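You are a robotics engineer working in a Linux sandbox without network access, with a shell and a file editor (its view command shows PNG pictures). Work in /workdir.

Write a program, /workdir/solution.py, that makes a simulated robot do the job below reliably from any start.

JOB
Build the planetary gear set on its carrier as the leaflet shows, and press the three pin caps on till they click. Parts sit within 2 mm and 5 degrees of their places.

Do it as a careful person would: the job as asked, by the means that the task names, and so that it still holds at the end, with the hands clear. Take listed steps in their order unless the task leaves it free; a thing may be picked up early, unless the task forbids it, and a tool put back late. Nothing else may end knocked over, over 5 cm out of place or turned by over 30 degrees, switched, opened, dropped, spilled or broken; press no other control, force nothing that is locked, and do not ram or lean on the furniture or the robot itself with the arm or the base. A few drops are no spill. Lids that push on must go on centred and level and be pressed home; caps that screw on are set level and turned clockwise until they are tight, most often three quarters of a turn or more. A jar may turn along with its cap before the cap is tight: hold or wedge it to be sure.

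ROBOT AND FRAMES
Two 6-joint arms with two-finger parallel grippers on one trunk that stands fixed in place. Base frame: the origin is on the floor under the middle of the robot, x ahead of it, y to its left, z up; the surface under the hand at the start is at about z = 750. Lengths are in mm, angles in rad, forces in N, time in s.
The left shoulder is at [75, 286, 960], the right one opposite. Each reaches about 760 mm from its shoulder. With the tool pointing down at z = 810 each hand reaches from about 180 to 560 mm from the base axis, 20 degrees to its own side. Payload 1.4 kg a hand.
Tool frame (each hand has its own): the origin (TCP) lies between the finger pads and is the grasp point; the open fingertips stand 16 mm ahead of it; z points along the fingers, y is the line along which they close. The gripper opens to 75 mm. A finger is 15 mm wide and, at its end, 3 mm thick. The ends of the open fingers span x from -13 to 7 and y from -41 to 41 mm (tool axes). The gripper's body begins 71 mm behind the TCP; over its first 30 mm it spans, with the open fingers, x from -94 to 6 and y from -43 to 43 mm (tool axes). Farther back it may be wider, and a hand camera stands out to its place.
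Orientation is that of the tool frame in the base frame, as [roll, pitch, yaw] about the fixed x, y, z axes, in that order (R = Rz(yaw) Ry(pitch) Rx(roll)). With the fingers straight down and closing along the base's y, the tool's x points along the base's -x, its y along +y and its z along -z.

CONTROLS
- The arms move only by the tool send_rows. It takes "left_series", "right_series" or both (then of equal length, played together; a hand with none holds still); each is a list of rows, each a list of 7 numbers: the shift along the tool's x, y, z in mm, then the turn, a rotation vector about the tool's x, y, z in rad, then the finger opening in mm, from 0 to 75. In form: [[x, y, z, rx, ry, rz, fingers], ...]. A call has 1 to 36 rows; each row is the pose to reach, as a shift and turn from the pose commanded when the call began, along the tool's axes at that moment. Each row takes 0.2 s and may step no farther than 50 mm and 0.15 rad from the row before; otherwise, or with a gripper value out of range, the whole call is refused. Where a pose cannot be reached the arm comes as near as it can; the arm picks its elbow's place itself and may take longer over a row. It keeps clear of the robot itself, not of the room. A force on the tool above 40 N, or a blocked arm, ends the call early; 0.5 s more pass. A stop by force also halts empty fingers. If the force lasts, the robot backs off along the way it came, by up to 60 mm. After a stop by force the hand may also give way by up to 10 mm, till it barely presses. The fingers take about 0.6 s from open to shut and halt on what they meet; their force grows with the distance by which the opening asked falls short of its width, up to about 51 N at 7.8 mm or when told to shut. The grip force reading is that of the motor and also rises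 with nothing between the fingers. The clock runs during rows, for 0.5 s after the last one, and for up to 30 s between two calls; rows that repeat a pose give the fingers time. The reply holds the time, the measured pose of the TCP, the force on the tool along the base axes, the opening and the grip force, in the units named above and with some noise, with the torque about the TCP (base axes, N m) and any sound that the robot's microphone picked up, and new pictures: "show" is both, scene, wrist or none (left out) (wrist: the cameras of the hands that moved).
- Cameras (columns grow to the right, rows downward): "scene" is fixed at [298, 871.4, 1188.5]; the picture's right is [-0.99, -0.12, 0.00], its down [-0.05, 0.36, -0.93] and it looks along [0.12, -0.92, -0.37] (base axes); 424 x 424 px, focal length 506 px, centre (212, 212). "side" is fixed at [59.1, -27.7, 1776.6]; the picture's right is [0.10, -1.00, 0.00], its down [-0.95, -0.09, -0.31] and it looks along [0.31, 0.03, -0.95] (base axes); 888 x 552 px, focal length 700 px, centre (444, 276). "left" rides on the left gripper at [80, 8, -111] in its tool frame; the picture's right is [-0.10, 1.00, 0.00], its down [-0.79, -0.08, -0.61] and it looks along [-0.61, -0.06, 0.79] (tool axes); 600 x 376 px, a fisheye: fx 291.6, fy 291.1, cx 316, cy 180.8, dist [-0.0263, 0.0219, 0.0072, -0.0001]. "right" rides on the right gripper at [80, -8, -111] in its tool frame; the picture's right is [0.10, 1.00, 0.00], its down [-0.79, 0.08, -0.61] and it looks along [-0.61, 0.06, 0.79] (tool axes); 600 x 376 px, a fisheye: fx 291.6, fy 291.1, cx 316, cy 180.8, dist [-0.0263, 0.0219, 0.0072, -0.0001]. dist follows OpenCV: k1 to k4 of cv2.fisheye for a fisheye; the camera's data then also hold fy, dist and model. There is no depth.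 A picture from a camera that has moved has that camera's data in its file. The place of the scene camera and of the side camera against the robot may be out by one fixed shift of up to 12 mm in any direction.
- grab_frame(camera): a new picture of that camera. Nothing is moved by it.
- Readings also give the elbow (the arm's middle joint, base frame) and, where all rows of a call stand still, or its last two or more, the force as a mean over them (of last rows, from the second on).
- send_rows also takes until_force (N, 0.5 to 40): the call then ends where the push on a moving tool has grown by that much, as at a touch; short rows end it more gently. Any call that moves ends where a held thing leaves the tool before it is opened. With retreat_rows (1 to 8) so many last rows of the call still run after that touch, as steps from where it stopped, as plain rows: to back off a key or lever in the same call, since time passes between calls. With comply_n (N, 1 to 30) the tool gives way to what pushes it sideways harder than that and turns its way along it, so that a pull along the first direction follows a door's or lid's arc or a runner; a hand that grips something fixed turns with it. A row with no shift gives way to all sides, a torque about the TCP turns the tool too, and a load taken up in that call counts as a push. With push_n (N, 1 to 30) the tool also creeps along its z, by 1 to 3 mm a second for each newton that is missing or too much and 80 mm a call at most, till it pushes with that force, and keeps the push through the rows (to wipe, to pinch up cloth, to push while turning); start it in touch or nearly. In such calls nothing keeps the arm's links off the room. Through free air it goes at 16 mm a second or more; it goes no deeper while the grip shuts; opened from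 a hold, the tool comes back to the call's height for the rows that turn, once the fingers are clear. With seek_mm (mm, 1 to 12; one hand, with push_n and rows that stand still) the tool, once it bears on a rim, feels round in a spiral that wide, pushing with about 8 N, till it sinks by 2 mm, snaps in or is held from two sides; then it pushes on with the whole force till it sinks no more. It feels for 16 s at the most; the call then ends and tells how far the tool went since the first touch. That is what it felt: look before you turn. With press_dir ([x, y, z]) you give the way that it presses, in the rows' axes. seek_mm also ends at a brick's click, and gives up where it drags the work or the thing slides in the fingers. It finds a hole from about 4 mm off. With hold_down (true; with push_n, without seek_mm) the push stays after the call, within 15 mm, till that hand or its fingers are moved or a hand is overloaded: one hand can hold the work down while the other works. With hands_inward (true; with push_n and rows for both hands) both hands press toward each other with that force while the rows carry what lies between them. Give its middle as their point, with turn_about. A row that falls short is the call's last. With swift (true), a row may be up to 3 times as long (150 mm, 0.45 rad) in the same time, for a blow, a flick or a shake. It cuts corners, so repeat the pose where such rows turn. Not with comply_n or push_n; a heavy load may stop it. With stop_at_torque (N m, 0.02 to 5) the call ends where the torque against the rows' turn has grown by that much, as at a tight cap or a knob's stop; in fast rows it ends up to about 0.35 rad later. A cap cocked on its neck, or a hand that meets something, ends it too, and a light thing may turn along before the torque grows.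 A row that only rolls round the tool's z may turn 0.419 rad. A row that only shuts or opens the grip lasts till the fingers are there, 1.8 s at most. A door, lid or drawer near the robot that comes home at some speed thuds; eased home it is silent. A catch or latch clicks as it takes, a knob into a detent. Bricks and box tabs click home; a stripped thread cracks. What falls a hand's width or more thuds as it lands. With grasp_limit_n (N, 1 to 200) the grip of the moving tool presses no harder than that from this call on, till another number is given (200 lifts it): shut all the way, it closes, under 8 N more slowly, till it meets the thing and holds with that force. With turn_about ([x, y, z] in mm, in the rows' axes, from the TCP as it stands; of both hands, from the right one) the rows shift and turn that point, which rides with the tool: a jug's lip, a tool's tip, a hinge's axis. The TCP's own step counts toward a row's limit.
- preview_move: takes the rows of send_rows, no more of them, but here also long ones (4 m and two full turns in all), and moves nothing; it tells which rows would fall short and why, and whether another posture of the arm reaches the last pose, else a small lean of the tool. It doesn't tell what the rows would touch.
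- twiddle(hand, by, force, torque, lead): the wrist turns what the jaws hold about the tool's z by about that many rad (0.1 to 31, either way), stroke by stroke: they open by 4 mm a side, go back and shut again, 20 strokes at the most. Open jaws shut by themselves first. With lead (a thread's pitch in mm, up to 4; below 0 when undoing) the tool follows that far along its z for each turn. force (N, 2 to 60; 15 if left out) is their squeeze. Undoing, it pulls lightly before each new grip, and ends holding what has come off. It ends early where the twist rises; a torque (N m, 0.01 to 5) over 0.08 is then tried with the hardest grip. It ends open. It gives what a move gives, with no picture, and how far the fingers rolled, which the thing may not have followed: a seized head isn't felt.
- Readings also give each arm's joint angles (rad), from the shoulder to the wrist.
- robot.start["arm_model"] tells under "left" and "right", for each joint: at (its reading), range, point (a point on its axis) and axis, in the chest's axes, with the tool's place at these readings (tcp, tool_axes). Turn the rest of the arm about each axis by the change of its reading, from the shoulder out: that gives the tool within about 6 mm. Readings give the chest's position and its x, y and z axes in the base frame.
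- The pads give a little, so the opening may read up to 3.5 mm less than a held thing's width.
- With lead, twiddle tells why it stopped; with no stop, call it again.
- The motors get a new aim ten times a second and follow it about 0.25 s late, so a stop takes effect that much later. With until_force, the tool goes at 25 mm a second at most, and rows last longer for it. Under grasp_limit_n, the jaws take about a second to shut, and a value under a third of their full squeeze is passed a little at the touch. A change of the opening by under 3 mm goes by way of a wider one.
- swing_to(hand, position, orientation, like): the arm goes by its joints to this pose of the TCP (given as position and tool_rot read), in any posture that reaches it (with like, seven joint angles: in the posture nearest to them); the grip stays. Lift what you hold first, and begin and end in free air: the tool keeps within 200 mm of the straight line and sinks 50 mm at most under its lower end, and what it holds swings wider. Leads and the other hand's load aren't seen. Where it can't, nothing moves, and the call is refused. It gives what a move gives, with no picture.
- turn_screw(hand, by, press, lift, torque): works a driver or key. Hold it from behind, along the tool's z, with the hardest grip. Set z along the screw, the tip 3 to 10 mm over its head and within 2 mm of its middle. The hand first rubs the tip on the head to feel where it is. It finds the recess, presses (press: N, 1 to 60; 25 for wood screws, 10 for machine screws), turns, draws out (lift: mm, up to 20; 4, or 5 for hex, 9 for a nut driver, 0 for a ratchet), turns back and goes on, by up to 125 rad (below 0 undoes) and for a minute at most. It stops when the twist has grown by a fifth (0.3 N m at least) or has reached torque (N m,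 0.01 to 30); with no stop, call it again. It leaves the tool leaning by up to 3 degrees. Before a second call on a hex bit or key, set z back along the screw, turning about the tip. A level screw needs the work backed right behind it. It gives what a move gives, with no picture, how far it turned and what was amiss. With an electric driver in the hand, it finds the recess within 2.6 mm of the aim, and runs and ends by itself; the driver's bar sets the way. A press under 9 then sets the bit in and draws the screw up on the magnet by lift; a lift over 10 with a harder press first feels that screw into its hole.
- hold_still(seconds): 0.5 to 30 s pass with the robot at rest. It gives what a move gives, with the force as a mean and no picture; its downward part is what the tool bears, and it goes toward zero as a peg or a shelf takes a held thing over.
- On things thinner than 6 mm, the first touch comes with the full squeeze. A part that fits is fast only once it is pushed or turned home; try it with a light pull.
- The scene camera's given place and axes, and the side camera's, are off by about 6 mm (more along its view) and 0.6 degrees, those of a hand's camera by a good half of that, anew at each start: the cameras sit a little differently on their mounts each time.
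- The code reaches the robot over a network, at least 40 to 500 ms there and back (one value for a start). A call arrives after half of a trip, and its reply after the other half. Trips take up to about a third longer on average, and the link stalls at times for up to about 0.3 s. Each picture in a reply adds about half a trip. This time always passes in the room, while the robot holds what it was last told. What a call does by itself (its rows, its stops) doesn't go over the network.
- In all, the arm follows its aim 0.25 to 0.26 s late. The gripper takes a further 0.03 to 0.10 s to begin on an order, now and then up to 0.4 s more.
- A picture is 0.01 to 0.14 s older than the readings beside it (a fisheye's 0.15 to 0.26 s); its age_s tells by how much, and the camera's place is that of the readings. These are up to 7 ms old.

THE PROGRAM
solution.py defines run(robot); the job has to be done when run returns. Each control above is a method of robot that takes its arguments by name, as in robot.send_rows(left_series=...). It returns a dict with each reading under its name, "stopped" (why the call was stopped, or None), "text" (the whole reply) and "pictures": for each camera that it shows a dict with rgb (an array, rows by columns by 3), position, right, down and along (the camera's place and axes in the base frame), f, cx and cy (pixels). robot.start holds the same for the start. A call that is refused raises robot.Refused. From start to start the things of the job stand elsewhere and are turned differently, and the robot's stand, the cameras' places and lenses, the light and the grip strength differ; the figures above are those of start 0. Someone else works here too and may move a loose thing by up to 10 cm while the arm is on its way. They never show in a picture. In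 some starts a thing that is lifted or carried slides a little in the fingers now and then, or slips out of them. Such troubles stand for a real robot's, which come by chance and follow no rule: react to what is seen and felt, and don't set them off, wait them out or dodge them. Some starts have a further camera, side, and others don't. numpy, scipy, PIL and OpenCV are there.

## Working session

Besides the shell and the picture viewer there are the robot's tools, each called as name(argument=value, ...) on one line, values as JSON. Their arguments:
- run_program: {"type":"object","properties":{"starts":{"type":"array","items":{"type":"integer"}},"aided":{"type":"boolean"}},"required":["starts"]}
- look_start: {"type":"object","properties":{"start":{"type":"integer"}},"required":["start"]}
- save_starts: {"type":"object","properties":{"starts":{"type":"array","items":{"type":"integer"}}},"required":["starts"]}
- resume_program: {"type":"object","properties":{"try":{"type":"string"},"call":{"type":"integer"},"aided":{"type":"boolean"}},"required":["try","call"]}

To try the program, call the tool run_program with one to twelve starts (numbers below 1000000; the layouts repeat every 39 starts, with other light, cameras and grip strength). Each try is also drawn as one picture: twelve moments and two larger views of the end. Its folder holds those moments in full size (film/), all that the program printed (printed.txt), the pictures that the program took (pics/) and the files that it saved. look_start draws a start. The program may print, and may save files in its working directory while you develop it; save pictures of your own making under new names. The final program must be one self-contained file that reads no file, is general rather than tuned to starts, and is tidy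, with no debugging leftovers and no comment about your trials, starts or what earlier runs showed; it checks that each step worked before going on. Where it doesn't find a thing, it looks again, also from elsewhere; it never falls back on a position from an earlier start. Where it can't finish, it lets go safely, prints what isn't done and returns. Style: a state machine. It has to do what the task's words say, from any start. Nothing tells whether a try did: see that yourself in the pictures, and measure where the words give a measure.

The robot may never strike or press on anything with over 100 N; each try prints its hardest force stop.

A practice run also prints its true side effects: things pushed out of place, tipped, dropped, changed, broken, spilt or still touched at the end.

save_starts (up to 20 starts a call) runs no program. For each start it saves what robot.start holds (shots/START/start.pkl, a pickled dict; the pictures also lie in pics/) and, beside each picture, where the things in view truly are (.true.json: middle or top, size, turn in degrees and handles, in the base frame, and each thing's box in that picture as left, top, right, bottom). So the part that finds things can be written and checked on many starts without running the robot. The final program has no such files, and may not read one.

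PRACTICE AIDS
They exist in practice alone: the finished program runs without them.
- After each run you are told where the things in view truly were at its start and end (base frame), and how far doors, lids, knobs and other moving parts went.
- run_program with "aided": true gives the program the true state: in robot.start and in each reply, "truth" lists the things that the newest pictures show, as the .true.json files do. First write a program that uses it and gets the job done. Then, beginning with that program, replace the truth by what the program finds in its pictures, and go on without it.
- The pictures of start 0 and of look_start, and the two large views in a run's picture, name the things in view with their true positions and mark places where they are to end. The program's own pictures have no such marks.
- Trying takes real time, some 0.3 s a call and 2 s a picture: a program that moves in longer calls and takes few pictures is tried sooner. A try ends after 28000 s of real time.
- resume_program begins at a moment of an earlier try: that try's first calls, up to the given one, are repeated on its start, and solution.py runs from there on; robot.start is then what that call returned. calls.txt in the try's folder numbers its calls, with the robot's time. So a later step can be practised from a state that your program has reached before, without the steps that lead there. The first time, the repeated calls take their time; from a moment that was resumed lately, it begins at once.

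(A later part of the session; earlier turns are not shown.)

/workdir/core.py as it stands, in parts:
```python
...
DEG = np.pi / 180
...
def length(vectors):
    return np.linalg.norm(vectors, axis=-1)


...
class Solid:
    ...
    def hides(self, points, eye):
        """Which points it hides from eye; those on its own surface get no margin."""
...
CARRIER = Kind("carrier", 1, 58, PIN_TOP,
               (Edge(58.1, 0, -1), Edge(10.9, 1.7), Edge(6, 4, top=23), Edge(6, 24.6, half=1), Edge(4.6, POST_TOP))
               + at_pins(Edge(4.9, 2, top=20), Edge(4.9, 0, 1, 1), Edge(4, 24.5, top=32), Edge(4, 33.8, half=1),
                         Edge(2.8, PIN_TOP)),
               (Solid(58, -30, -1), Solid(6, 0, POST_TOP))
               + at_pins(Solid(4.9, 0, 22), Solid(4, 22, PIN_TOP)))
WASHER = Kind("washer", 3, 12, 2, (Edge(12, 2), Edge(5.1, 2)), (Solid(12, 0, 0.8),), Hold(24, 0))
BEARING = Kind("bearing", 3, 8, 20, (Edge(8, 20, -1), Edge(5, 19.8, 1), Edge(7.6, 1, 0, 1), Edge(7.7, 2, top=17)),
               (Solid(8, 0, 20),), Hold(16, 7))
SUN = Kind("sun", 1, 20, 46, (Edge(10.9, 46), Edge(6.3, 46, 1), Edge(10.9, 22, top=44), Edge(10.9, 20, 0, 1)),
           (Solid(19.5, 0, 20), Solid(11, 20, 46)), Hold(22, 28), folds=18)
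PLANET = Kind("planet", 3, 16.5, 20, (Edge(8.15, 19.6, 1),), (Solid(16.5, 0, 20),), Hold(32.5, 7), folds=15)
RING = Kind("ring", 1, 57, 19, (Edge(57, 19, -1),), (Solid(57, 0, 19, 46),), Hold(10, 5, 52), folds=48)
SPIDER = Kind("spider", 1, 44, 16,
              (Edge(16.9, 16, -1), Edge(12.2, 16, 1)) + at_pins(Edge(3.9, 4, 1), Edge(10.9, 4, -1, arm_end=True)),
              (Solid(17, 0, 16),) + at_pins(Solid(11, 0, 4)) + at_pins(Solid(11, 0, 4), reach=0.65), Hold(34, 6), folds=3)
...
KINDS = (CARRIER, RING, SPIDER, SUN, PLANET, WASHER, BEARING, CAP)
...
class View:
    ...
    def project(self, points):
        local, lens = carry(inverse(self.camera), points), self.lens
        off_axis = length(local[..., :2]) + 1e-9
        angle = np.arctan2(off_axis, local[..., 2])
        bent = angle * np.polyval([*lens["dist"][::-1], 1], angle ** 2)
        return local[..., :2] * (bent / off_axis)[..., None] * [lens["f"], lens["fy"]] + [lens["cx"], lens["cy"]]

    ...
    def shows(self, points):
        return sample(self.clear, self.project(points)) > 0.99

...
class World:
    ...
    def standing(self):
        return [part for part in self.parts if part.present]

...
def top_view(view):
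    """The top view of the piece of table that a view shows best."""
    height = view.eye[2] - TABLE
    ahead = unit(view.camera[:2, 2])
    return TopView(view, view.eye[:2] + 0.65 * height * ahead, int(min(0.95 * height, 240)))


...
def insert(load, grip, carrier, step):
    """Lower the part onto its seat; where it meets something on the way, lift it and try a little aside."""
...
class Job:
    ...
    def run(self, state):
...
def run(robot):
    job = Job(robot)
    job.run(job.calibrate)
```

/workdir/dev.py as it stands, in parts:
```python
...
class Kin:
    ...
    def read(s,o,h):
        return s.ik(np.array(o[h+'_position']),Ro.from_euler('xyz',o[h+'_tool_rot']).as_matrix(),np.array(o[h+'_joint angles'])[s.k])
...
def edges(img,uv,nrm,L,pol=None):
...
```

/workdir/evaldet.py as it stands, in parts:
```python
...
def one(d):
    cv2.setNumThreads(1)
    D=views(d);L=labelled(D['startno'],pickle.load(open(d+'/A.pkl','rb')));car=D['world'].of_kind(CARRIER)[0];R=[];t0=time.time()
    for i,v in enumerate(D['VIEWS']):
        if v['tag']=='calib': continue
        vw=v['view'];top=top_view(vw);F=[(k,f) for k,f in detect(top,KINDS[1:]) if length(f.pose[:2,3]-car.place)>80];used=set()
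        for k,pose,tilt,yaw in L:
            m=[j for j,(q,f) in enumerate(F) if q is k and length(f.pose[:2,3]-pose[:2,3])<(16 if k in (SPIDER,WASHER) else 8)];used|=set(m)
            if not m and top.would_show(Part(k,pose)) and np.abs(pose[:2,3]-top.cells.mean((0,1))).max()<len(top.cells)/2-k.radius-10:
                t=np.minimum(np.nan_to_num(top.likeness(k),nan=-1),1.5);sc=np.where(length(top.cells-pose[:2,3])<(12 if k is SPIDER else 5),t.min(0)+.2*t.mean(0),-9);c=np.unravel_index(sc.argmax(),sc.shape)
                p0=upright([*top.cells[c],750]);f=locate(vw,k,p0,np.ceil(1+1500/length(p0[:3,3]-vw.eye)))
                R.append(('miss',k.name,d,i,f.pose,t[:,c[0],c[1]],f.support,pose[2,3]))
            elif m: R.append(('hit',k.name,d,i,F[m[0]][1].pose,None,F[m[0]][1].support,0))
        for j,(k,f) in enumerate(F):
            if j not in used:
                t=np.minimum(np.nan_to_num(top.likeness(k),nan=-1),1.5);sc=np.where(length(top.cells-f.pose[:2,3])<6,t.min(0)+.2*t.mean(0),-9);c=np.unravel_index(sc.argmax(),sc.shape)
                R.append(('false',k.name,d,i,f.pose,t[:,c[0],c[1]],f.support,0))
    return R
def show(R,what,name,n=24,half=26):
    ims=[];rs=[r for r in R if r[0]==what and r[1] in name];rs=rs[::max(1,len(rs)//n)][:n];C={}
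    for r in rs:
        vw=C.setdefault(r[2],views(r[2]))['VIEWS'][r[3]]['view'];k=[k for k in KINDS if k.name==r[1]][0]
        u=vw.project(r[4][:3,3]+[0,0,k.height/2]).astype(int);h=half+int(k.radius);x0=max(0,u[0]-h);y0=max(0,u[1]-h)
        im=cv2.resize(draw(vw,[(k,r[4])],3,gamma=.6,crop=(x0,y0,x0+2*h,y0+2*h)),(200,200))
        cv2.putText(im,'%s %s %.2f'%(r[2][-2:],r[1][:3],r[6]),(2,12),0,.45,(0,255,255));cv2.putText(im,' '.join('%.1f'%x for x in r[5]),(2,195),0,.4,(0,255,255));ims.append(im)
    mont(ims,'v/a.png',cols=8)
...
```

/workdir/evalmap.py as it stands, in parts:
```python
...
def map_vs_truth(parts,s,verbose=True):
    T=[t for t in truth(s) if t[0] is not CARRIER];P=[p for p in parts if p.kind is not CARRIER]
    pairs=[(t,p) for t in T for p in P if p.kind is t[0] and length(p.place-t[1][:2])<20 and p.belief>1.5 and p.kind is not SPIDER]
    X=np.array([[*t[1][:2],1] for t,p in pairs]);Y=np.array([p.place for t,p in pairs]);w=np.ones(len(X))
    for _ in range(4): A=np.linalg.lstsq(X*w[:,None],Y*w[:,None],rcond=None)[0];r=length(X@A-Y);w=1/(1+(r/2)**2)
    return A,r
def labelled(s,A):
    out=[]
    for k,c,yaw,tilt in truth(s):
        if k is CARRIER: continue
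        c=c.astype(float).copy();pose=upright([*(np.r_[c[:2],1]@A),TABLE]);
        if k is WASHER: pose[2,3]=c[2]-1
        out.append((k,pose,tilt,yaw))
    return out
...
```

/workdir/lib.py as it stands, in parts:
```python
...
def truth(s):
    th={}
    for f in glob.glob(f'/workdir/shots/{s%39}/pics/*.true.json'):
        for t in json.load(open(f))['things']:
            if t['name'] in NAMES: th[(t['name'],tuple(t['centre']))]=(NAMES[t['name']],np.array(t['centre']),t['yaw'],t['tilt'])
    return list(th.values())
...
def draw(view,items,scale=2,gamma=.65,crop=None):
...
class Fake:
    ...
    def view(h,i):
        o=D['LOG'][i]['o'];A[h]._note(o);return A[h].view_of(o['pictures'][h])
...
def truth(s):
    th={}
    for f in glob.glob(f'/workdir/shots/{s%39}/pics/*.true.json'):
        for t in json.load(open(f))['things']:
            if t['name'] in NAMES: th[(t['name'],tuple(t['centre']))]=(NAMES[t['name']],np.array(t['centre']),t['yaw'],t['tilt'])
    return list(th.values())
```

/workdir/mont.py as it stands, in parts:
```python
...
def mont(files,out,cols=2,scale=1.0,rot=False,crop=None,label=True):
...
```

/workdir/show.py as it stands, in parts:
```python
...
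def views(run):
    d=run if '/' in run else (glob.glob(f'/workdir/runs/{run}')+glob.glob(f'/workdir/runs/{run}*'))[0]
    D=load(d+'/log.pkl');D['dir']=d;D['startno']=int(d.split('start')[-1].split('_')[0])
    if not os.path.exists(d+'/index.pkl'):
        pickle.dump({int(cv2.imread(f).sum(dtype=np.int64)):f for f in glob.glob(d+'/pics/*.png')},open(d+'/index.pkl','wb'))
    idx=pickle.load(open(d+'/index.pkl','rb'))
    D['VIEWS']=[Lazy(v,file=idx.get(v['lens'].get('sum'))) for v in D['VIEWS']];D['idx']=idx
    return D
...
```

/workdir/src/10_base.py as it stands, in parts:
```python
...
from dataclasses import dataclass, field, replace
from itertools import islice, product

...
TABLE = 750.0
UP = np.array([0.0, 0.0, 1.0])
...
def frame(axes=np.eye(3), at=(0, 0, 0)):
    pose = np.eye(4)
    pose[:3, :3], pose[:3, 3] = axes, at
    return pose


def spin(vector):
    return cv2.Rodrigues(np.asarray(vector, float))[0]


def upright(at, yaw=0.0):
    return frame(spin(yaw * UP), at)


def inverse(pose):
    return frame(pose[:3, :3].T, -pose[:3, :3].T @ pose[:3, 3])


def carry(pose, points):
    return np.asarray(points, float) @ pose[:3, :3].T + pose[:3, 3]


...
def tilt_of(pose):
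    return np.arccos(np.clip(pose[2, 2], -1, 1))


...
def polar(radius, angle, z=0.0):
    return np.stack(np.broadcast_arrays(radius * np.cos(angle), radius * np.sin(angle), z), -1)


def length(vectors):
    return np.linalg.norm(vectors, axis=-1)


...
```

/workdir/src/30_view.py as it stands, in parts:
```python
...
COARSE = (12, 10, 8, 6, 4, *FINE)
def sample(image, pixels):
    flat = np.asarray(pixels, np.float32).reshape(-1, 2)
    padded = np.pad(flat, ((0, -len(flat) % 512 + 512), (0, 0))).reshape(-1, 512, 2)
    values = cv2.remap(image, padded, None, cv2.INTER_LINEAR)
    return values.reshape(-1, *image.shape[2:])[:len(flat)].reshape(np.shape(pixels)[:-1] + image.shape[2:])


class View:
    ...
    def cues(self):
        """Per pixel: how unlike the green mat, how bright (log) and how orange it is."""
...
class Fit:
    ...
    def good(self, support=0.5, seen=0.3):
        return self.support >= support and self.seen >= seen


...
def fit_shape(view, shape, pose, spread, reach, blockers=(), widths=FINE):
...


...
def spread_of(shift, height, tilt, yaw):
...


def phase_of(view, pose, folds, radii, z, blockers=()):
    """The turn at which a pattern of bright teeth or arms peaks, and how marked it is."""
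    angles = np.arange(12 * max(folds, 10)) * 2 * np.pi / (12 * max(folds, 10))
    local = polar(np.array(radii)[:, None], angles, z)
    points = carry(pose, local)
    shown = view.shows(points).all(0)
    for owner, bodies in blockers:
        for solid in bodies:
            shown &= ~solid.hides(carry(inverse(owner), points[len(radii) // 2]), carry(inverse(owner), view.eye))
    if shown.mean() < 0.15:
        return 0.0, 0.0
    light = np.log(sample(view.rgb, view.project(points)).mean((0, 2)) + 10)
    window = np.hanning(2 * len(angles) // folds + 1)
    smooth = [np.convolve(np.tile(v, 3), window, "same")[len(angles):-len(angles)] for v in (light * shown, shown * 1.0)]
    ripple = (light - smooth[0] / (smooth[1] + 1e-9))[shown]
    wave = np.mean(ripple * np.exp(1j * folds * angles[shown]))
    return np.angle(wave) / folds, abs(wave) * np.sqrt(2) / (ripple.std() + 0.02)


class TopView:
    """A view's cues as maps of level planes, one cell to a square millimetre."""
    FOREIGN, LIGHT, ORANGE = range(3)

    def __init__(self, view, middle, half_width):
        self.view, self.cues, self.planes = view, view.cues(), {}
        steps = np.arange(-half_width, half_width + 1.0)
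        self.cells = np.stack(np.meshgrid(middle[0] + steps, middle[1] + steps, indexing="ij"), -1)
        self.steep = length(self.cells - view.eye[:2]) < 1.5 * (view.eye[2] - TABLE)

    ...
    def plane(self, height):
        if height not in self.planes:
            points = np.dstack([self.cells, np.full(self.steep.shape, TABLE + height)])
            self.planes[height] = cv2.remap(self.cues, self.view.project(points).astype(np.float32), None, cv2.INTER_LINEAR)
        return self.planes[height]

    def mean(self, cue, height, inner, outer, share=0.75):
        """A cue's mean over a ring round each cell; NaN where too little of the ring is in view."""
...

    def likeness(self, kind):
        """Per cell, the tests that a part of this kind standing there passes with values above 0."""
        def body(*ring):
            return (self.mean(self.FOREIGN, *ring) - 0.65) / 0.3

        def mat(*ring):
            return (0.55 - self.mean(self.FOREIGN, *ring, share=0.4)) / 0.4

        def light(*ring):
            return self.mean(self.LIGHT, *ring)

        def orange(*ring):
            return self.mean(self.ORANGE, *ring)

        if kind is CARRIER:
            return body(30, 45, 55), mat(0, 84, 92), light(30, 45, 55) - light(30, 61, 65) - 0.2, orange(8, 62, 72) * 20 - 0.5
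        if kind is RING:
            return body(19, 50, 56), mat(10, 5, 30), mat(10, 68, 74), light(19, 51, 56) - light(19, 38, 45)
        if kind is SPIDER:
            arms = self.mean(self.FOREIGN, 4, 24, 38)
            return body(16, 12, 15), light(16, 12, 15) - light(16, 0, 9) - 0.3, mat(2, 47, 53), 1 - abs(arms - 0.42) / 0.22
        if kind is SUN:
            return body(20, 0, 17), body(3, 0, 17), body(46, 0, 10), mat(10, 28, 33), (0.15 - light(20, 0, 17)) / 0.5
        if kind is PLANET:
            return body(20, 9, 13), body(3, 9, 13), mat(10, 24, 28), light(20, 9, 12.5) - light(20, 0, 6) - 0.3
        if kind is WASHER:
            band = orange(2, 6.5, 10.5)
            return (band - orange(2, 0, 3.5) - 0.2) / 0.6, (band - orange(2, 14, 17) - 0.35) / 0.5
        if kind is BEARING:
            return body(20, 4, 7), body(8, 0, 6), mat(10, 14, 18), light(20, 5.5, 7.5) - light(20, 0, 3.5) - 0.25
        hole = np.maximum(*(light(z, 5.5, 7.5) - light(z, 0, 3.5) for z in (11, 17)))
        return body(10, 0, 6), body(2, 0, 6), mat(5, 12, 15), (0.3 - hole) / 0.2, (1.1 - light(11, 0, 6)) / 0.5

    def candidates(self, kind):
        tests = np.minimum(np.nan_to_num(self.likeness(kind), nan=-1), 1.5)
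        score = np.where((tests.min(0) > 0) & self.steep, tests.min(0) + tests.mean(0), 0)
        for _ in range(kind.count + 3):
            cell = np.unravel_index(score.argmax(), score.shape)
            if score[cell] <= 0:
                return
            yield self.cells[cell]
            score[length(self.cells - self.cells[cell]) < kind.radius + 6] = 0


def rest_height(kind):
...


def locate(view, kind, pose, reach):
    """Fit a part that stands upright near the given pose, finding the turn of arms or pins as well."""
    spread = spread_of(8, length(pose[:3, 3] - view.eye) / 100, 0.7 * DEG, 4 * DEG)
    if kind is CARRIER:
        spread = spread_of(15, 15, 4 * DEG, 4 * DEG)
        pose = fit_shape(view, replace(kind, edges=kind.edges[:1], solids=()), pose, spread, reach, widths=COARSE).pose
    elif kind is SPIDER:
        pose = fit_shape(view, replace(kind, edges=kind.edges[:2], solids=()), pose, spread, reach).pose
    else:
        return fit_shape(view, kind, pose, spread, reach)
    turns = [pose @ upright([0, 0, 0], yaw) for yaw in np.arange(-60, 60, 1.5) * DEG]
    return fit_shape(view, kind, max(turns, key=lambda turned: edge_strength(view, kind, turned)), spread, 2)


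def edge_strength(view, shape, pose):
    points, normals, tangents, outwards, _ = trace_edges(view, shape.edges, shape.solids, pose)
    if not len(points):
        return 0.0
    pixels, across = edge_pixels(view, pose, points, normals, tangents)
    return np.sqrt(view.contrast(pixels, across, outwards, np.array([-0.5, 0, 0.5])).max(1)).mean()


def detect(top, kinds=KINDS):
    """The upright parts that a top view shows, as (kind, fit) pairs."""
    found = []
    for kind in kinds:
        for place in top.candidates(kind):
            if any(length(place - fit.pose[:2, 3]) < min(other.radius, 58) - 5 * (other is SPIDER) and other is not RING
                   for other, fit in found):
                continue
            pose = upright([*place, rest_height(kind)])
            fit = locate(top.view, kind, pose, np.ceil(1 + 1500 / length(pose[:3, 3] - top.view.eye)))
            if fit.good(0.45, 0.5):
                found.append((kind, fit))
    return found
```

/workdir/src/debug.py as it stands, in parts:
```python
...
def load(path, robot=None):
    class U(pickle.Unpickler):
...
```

View /workdir/v/a.png

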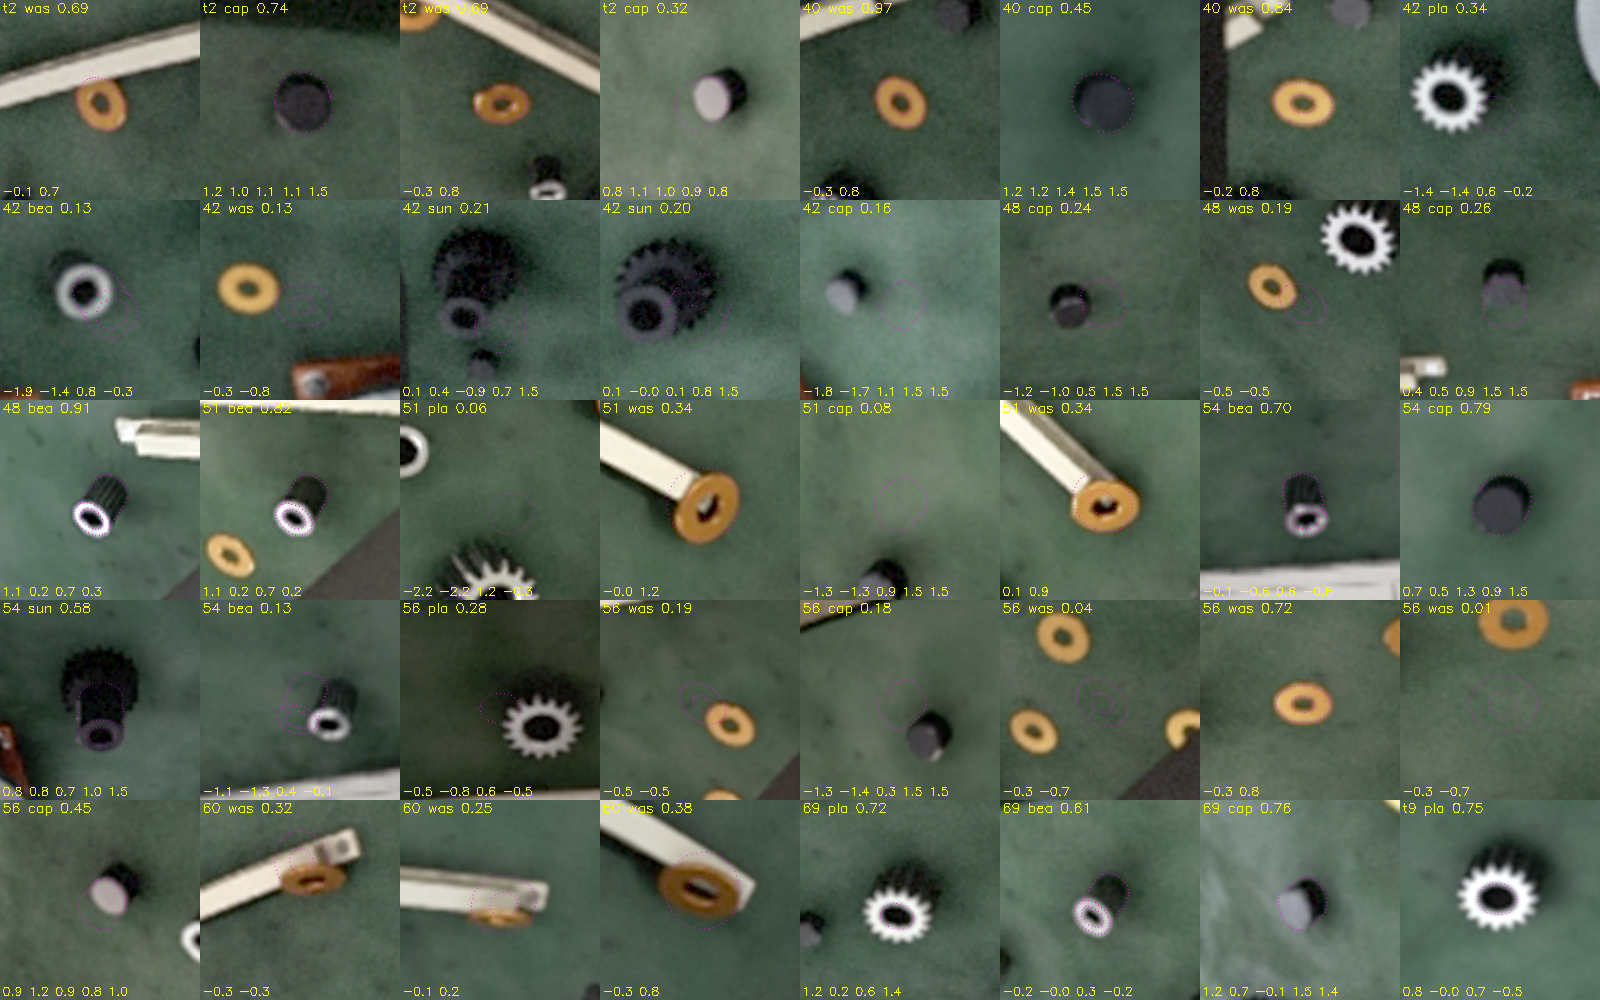

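```bash
cd /workdir && python3 - <<'E'
import sys;sys.path.insert(0,'/workdir')
from evaldet import *
for s in (42,48,51,56,54):
    d='runs/016_start%d'%s;D=views(d);L=labelled(s,pickle.load(open(d+'/A.pkl','rb')));out=[]
    for v in D['VIEWS']:
        if v['tag']=='calib': continue
        o=[]
        for k,p,txt in v['items']:
            if k.name in('planet','bearing','washer','ring','sun'):
                o.append(min([p[:2,3]-l[1][:2,3] for l in L if l[0].name==k.name],key=length))
        out.append('%d:%s'%(v['n'],'%d,%d'%tuple(np.median(o,0)) if o else '-'))
    print(s,*out);W=D['world'];print('   ',W.errors['left'][:6]/DEG,W.errors['left'][6:9],W.errors['right'][:6]/DEG,W.errors['right'][6:9]);print('   ',len(W.shots),np.abs([sh.drift for sh in W.shots]).max(0))
E
```

```text
42 15:- 17:-9,-25 19:-15,-17 21:-13,-15 23:-7,-12 25:-6,-15 27:-3,-22 29:- 31:-3,-23 33:-5,-21 35:-8,-12 37:-7,-15 52:0,1 54:0,2 56:0,-1 58:2,0 60:2,0 62:1,0 64:1,0 66:2,0 68:0,0 70:-1,0 72:0,0 74:-1,0 76:0,1 78:0,0 80:0,0 82:1,0 84:0,0 86:-1,0 88:0,0 91:0,0 93:0,0 95:0,0 97:0,0 99:0,0 101:0,0
    [-2.65  0.32 -0.28  0.27 -1.91  5.99] [1.43 2.81 0.51] [ 2.33  0.12 -1.24 -4.62 -0.34 -2.63] [-1.43 -2.81 -0.49]
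    49 [1.91 2.12 1.09 0.   0.01 0.  ]
48 15:-3,-12 17:-5,-12 19:-6,-10 21:-4,-8 23:-52,159 25:0,-5 27:0,-8 29:0,-9 31:- 33:1,-7 35:0,-6 37:-103,347 52:0,0 54:0,1 56:-2,-1 58:0,0 60:1,0 62:1,-1 64:0,1 66:0,1 68:0,0 70:1,0 72:0,1 74:-1,1 76:0,1 78:0,0 80:0,1 82:0,0 84:1,1 86:-1,0 88:0,0 91:0,-1 93:7,-2 95:- 97:2,1 99:0,0 101:0,0
    [-1.01  0.51 -0.01  2.54  0.17 -0.87] [ 0.43  1.06 -0.33] [ 0.45  0.39 -0.3  -0.11 -1.56  4.13] [-0.43 -1.06  0.87]
    49 [3.67 1.74 0.79 0.01 0.01 0.01]
51 15:0,0 17:-2,-3 19:-1,0 21:-1,-1 23:25,140 25:0,0 27:0,0 29:2,0 31:- 33:- 35:20,126 37:28,127 52:1,4 54:3,4 56:2,0 58:1,0 60:3,0 62:- 64:3,0 66:1,0 68:0,0 70:1,1 72:1,2 74:0,1 76:31,12 79:- 81:0,2 83:- 85:0,1 87:0,1 89:23,9 91:-8,-1 93:0,0 95:0,-1 98:-1,-2 100:0,0 102:0,0
    [-0.21  0.5  -0.19  2.91 -1.98  1.8 ] [-0.05  0.41 -0.14] [-0.64  1.13 -0.69  3.79 -1.18 -6.31] [ 0.05 -0.41 -1.48]
    49 [5.19 2.58 4.06 0.01 0.02 0.01]
56 15:14,16 17:13,10 19:9,7 21:8,8 23:6,9 25:5,9 27:12,14 29:12,14 31:- 33:- 35:- 37:- 53:152,52 56:- 58:-1,6 60:5,0 62:3,0 64:4,0 66:6,0 68:5,-1 70:1,-1 72:1,-2 74:0,0 76:0,-2 78:0,0 80:-1,0 82:-1,0 84:- 86:-29,-7 88:0,0 90:-2,0 92:0,-2 94:1,1 96:-1,0 98:-2,-1 100:6,2 103:0,-1 105:0,0
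    [ 1.6   0.24  0.14  2.68  2.17 -0.84] [-0.75 -2.01  0.91] [-0.97  0.97 -0.19  5.47  0.75 -0.09] [ 0.75  2.01 -1.83]
    50 [2.18 1.89 1.37 0.   0.01 0.01]
54 15:10,10 17:9,6 19:6,4 21:6,4 23:5,8 25:6,6 27:9,9 29:9,11 31:1,11 33:0,9 35:1,5 37:27,180 52:0,0 54:0,2 56:0,0 58:0,-1 60:1,-1 62:0,-4 64:- 66:-1,-2 68:0,-3 70:-1,-1 72:1,4 74:0,1 76:0,0 78:-1,0 80:0,0 82:0,0 84:1,0 87:-1,0 89:0,0 91:2,0 93:0,0 95:0,0 97:0,0 99:40,52 101:0,-1
    [ 1.3   0.49 -0.54 -0.34  1.86 -3.62] [-0.68 -0.57 -1.12] [-1.33  0.75 -0.11  2.4  -1.25  4.01] [0.68 0.57 0.73]
    49 [2.38 1.44 1.49 0.01 0.01 0.01]
```

```bash
cd /workdir && python3 - <<'E'
import sys;sys.path.insert(0,'/workdir')
from evaldet import *
for s in range(39):
    for k,c,yaw,tilt in truth(s):
        if tilt>2 or (k is WASHER and c[2]>752): print(s,k.name,c,yaw,tilt)
ims=[]
for d,c in (('016_start51',(428,-91,756)),('016_start60',(382,-107,760)),('015_start65',(374,-176,753)),('016_start69',(424,-97,762))):
    D=views(d);A=pickle.load(open(D['dir']+'/A.pkl','rb')) if d[2]=='6' else map_vs_truth(D['world'].standing(),65)[0];p=np.r_[np.r_[c[:2],1]@A,c[2]]
    V=[v for v in D['VIEWS'] if v['n']>50];V=[v['view'] for v in V];V=sorted([v for v in V if v.shows(p[None])[0]],key=lambda v:length(v.eye-p))[:6]
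    for vw in V:
        u=vw.project(p).astype(int);h=30;x0=max(0,u[0]-h);y0=max(0,u[1]-h);im=cv2.resize(draw(vw,[],4,gamma=.7,crop=(x0,y0,x0+2*h,y0+2*h)),(260,260));cv2.putText(im,'%d %d %d'%tuple(vw.eye-p),(2,12),0,.45,(0,255,255));ims.append(im)
mont(ims,'v/a.png',cols=6)
E
```

```text
10 washer [373. -15. 762.] -91.0 0
12 washer [428. -91. 756.] -90.0 28
13 washer [ 375. -158.  762.] -100.0 0
21 washer [ 382. -107.  760.] -96.0 52
26 washer [ 374. -176.  753.] -61.0 10
30 washer [424. -97. 762.] -94.0 0
37 washer [332. -14. 760.] -100.0 52
```

View /workdir/v/a.png

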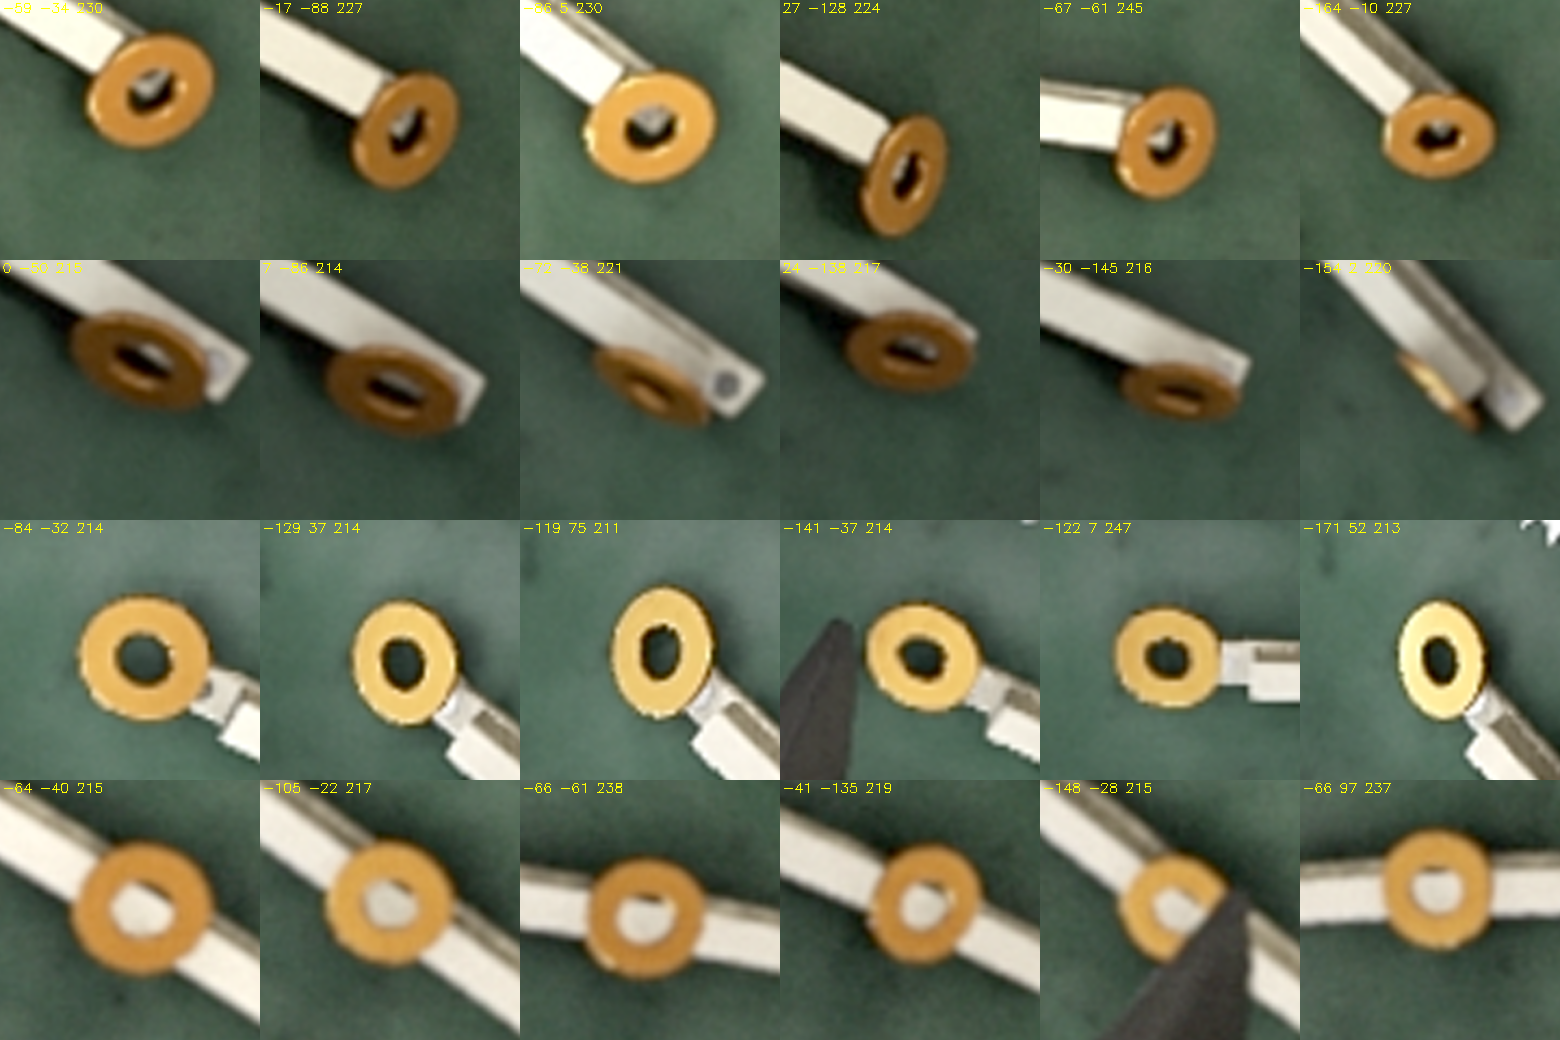

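```bash
cd /workdir && python3 - <<'E'
p='src/30_view.py';s=open(p).read()
# drop unused phase_of
s=s[:s.index("def phase_of(")]+s[s.index("class TopView:"):]
old=s[s.index("    def likeness(self, kind):"):s.index("    def candidates(self, kind):")]
new='''    def likeness(self, kind):
        """Per cell, the tests that a part of this kind standing there passes with values above 0."""
        def body(*ring):
            return (self.mean(self.FOREIGN, *ring) - 0.65) / 0.3

        def mat(*ring):
            return (0.55 - self.mean(self.FOREIGN, *ring, share=0.4)) / 0.4

        def light(*ring):
            return self.mean(self.LIGHT, *ring)

        def orange(*ring):
            return self.mean(self.ORANGE, *ring)

        def steel(*ring):
            return np.minimum((light(*ring) - 0.3) / 0.3, (0.4 - orange(*ring)) / 0.2)

        if kind is CARRIER:
            return body(30, 45, 55), mat(0, 84, 92), light(30, 45, 55) - light(30, 61, 65) - 0.1, orange(8, 62, 72) * 20 - 0.3
        if kind is RING:
            return steel(19, 51, 56), mat(10, 5, 30), mat(10, 68, 74), light(19, 51, 56) - light(19, 38, 45)
        if kind is SPIDER:
            arms = self.mean(self.FOREIGN, 4, 24, 38)
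            return steel(16, 13, 16), light(16, 13, 16) - light(16, 0, 9) - 0.3, mat(2, 48, 54), 1 - abs(arms - 0.45) / 0.25
        if kind is SUN:
            return body(20, 0, 17), body(3, 0, 17), body(46, 0, 10), mat(10, 28, 33), (-0.2 - light(20, 0, 17)) / 0.5
        if kind is PLANET:
            return steel(20, 9, 12.5), body(3, 9, 12.5), mat(10, 24, 28), light(20, 9, 12.5) - light(20, 0, 6) - 0.3
        if kind is WASHER:
            return (orange(2, 0, 12) - 0.25) / 0.5, (0.2 - orange(2, 15, 19)) / 0.2, mat(2, 17, 24)
        if kind is BEARING:
            return steel(20, 5.5, 7.5), body(10, 0, 6), mat(10, 14, 18), light(20, 5.5, 7.5) - light(20, 0, 3.5) - 0.2
        hole = np.maximum(*(light(z, 5.5, 7.5) - light(z, 0, 3.5) for z in (11, 17)))
        return (body(10, 0, 6), body(2, 0, 6), mat(5, 12, 15), (0.3 - hole) / 0.2, (1.1 - light(11, 0, 6)) / 0.5,
                (0.15 - orange(10, 0, 6)) / 0.1)

'''
s=s.replace(old,new)
s=s.replace('''        self.view, self.cues, self.planes = view, view.cues(), {}
''','''        self.view, self.cues = view, view.cues()
        self.plane, self.mean = cache(self.plane), cache(self.mean)
''')
s=s.replace('''        if height not in self.planes:
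            points = np.dstack([self.cells, np.full(self.steep.shape, TABLE + height)])
            self.planes[height] = cv2.remap(self.cues, self.view.project(points).astype(np.float32), None, cv2.INTER_LINEAR)
        return self.planes[height]
''','''        corners = np.dstack([self.cells[::4, ::4], np.full(self.steep[::4, ::4].shape, TABLE + height)])
        pixels = sample(self.view.project(corners).astype(np.float32), (self.cells - self.cells[0, 0])[..., ::-1] / 4)
        return cv2.remap(self.cues, pixels, None, cv2.INTER_LINEAR)
''')
s=s.replace("steps = np.arange(-half_width, half_width + 1.0)","steps = np.arange(4 * (half_width // 2) + 1.0) - half_width")
old=s[s.index("def locate("):s.index("def edge_strength")]
new='''def locate(view, kind, pose, reach):
    """Fit a part near the given upright pose, finding the turn of arms or pins and a washer's slant as well."""
    height = length(pose[:3, 3] - view.eye) / 100
    spread = spread_of(8, height, 0.7 * DEG, 4 * DEG)
    if kind is WASHER:
        spread = spread_of(8, 2 * height, 8 * DEG, 1 * DEG)
        fits = [fit_shape(view, kind, pose, spread, reach)]
        if fits[0].support < 0.65:
            slants = polar(np.array([[30], [55]]) * DEG, np.arange(10) * np.pi / 5).reshape(-1, 3)
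            fits += [fit_shape(view, kind, frame(spin(slant), pose[:3, 3]), spread, reach) for slant in slants]
        return max(fits, key=lambda fit: fit.support * fit.seen)
    if kind is CARRIER:
        spread = spread_of(15, 15, 4 * DEG, 4 * DEG)
        pose = fit_shape(view, replace(kind, edges=kind.edges[:1], solids=()), pose, spread, reach, widths=COARSE).pose
    elif kind is SPIDER:
        pose = fit_shape(view, replace(kind, edges=kind.edges[:2], solids=()), pose, spread, reach).pose
    else:
        return fit_shape(view, kind, pose, spread, reach)
    turns = [pose @ upright([0, 0, 0], yaw) for yaw in np.arange(-60, 60, 1.5) * DEG]
    return fit_shape(view, kind, max(turns, key=lambda turned: edge_strength(view, kind, turned)), spread, 2)


'''
s=s.replace(old,new)
old=s[s.index("def detect("):]
new='''def covers(shape, pose, point, eye):
    """Whether a part takes up the spot of the picture where a point is seen."""
    beyond = point + (point - eye) * (point[2] - TABLE + 3) / (eye[2] - point[2])
    beyond, eye = carry(inverse(pose), [beyond, eye])
    return any(solid.hides(beyond[None], eye)[0] for solid in shape.solids)


def detect(top, kinds, known=()):
    """The parts on the table that a top view shows, as (kind, fit) pairs; known are (shape, pose) pairs."""
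    found, taken, eye = [], list(known), top.view.eye
    for kind in kinds:
        for place in top.candidates(kind):
            pose = upright([*place, rest_height(kind)])
            if any(covers(*other, pose[:3, 3] + 0.7 * kind.height * UP, eye) for other in taken):
                continue
            fit = locate(top.view, kind, pose, np.ceil(1 + 1500 / length(pose[:3, 3] - eye)))
            if fit.good(0.45 if len(kind.edges) > 2 or kind is PLANET else 0.55, 0.5):
                found.append((kind, fit))
                taken.append((kind, fit.pose))
    return found
'''
s=s.replace(old,new)
open(p,'w').write(s)
p='src/10_base.py';s=open(p).read()
s=s.replace("from itertools","from functools import cache\nfrom itertools");open(p,'w').write(s)
p='evaldet.py';s=open(p).read()
s=s.replace("detect(top,KINDS[1:])","detect(top,KINDS[1:],[(CARRIER,car.pose)])").replace("if v['tag']=='calib': continue","if v['tag']=='calib' or v['n']<55: continue").replace("(16 if k in (SPIDER,WASHER) else 8)","(18 if k in (SPIDER,WASHER) else 12)")
open(p,'w').write(s)
E
cat > /tmp/p.py <<'E'
import sys;sys.path.insert(0,'/workdir')
from evalmap import *
import cProfile,pstats
cv2.setNumThreads(1)
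V=[v['view'] for v in views('016_start60')['VIEWS'][20:28]]
def f():
    for vw in V: detect(top_view(vw),KINDS[1:])
cProfile.run('f()','/tmp/prof');pstats.Stats('/tmp/prof').sort_stats('tottime').print_stats(7)
E
python3 - < /tmp/p.py | tail -16
```

```text
         8650163 function calls (8649684 primitive calls) in 15.985 seconds

   Ordered by: internal time
   List reduced from 248 to 7 due to restriction <7>

   ncalls  tottime  percall  cumtime  percall filename:lineno(function)
      288    3.449    0.012    3.449    0.012 {filter2D}
   230372    1.545    0.000    1.545    0.000 {method 'reduce' of 'numpy.ufunc' objects}
    25776    0.544    0.000    0.544    0.000 {remap}
    20479    0.506    0.000    1.671    0.000 /workdir/core.py:201(hides)
    34328    0.501    0.000    1.656    0.000 /workdir/core.py:331(project)
   110297    0.447    0.000    0.466    0.000 /workdir/core.py:44(carry)
```

```bash
cd /workdir && python3 - <<'E'
p='src/10_base.py';s=open(p).read()
s=s.replace("    return np.linalg.norm(vectors, axis=-1)","    return np.sqrt(np.einsum(\"...i,...i\", vectors, vectors))");open(p,'w').write(s)
E
time python3 evaldet.py; python3 -c "
from evaldet import *
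R=pickle.load(open('/tmp/R.pkl','rb'));K=('cap','planet','bearing','sun','spider','washer','ring')
show(R,'false',K,24);a=cv2.imread('v/a.png');show(R,'miss',K,24);cv2.imwrite('v/a.png',np.vstack([a,cv2.imread('v/a.png')]))
print(np.percentile([tilt_of(r[4])/DEG for r in R if r[:2]==('hit','washer')],[25,50,75,90,95]))"
```

```text
Shell command timed out.
Tool interaction exceeded 880.0 seconds.
```

View /workdir/v/a.png

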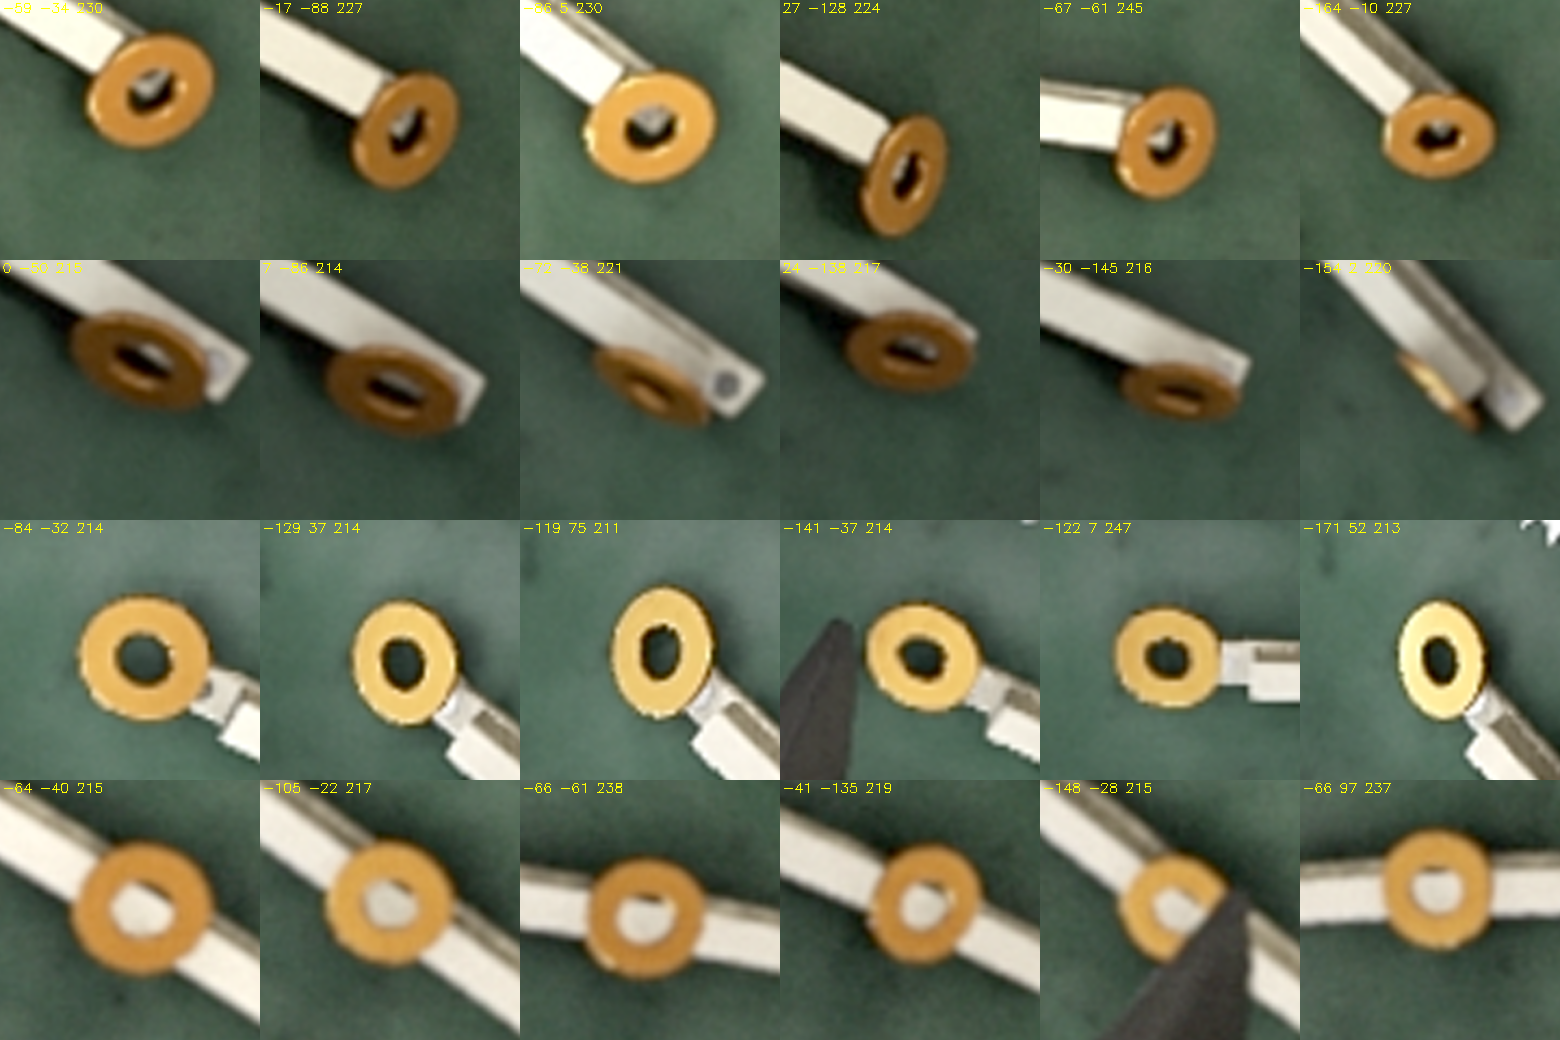

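```bash

```

```text
(no output)
```

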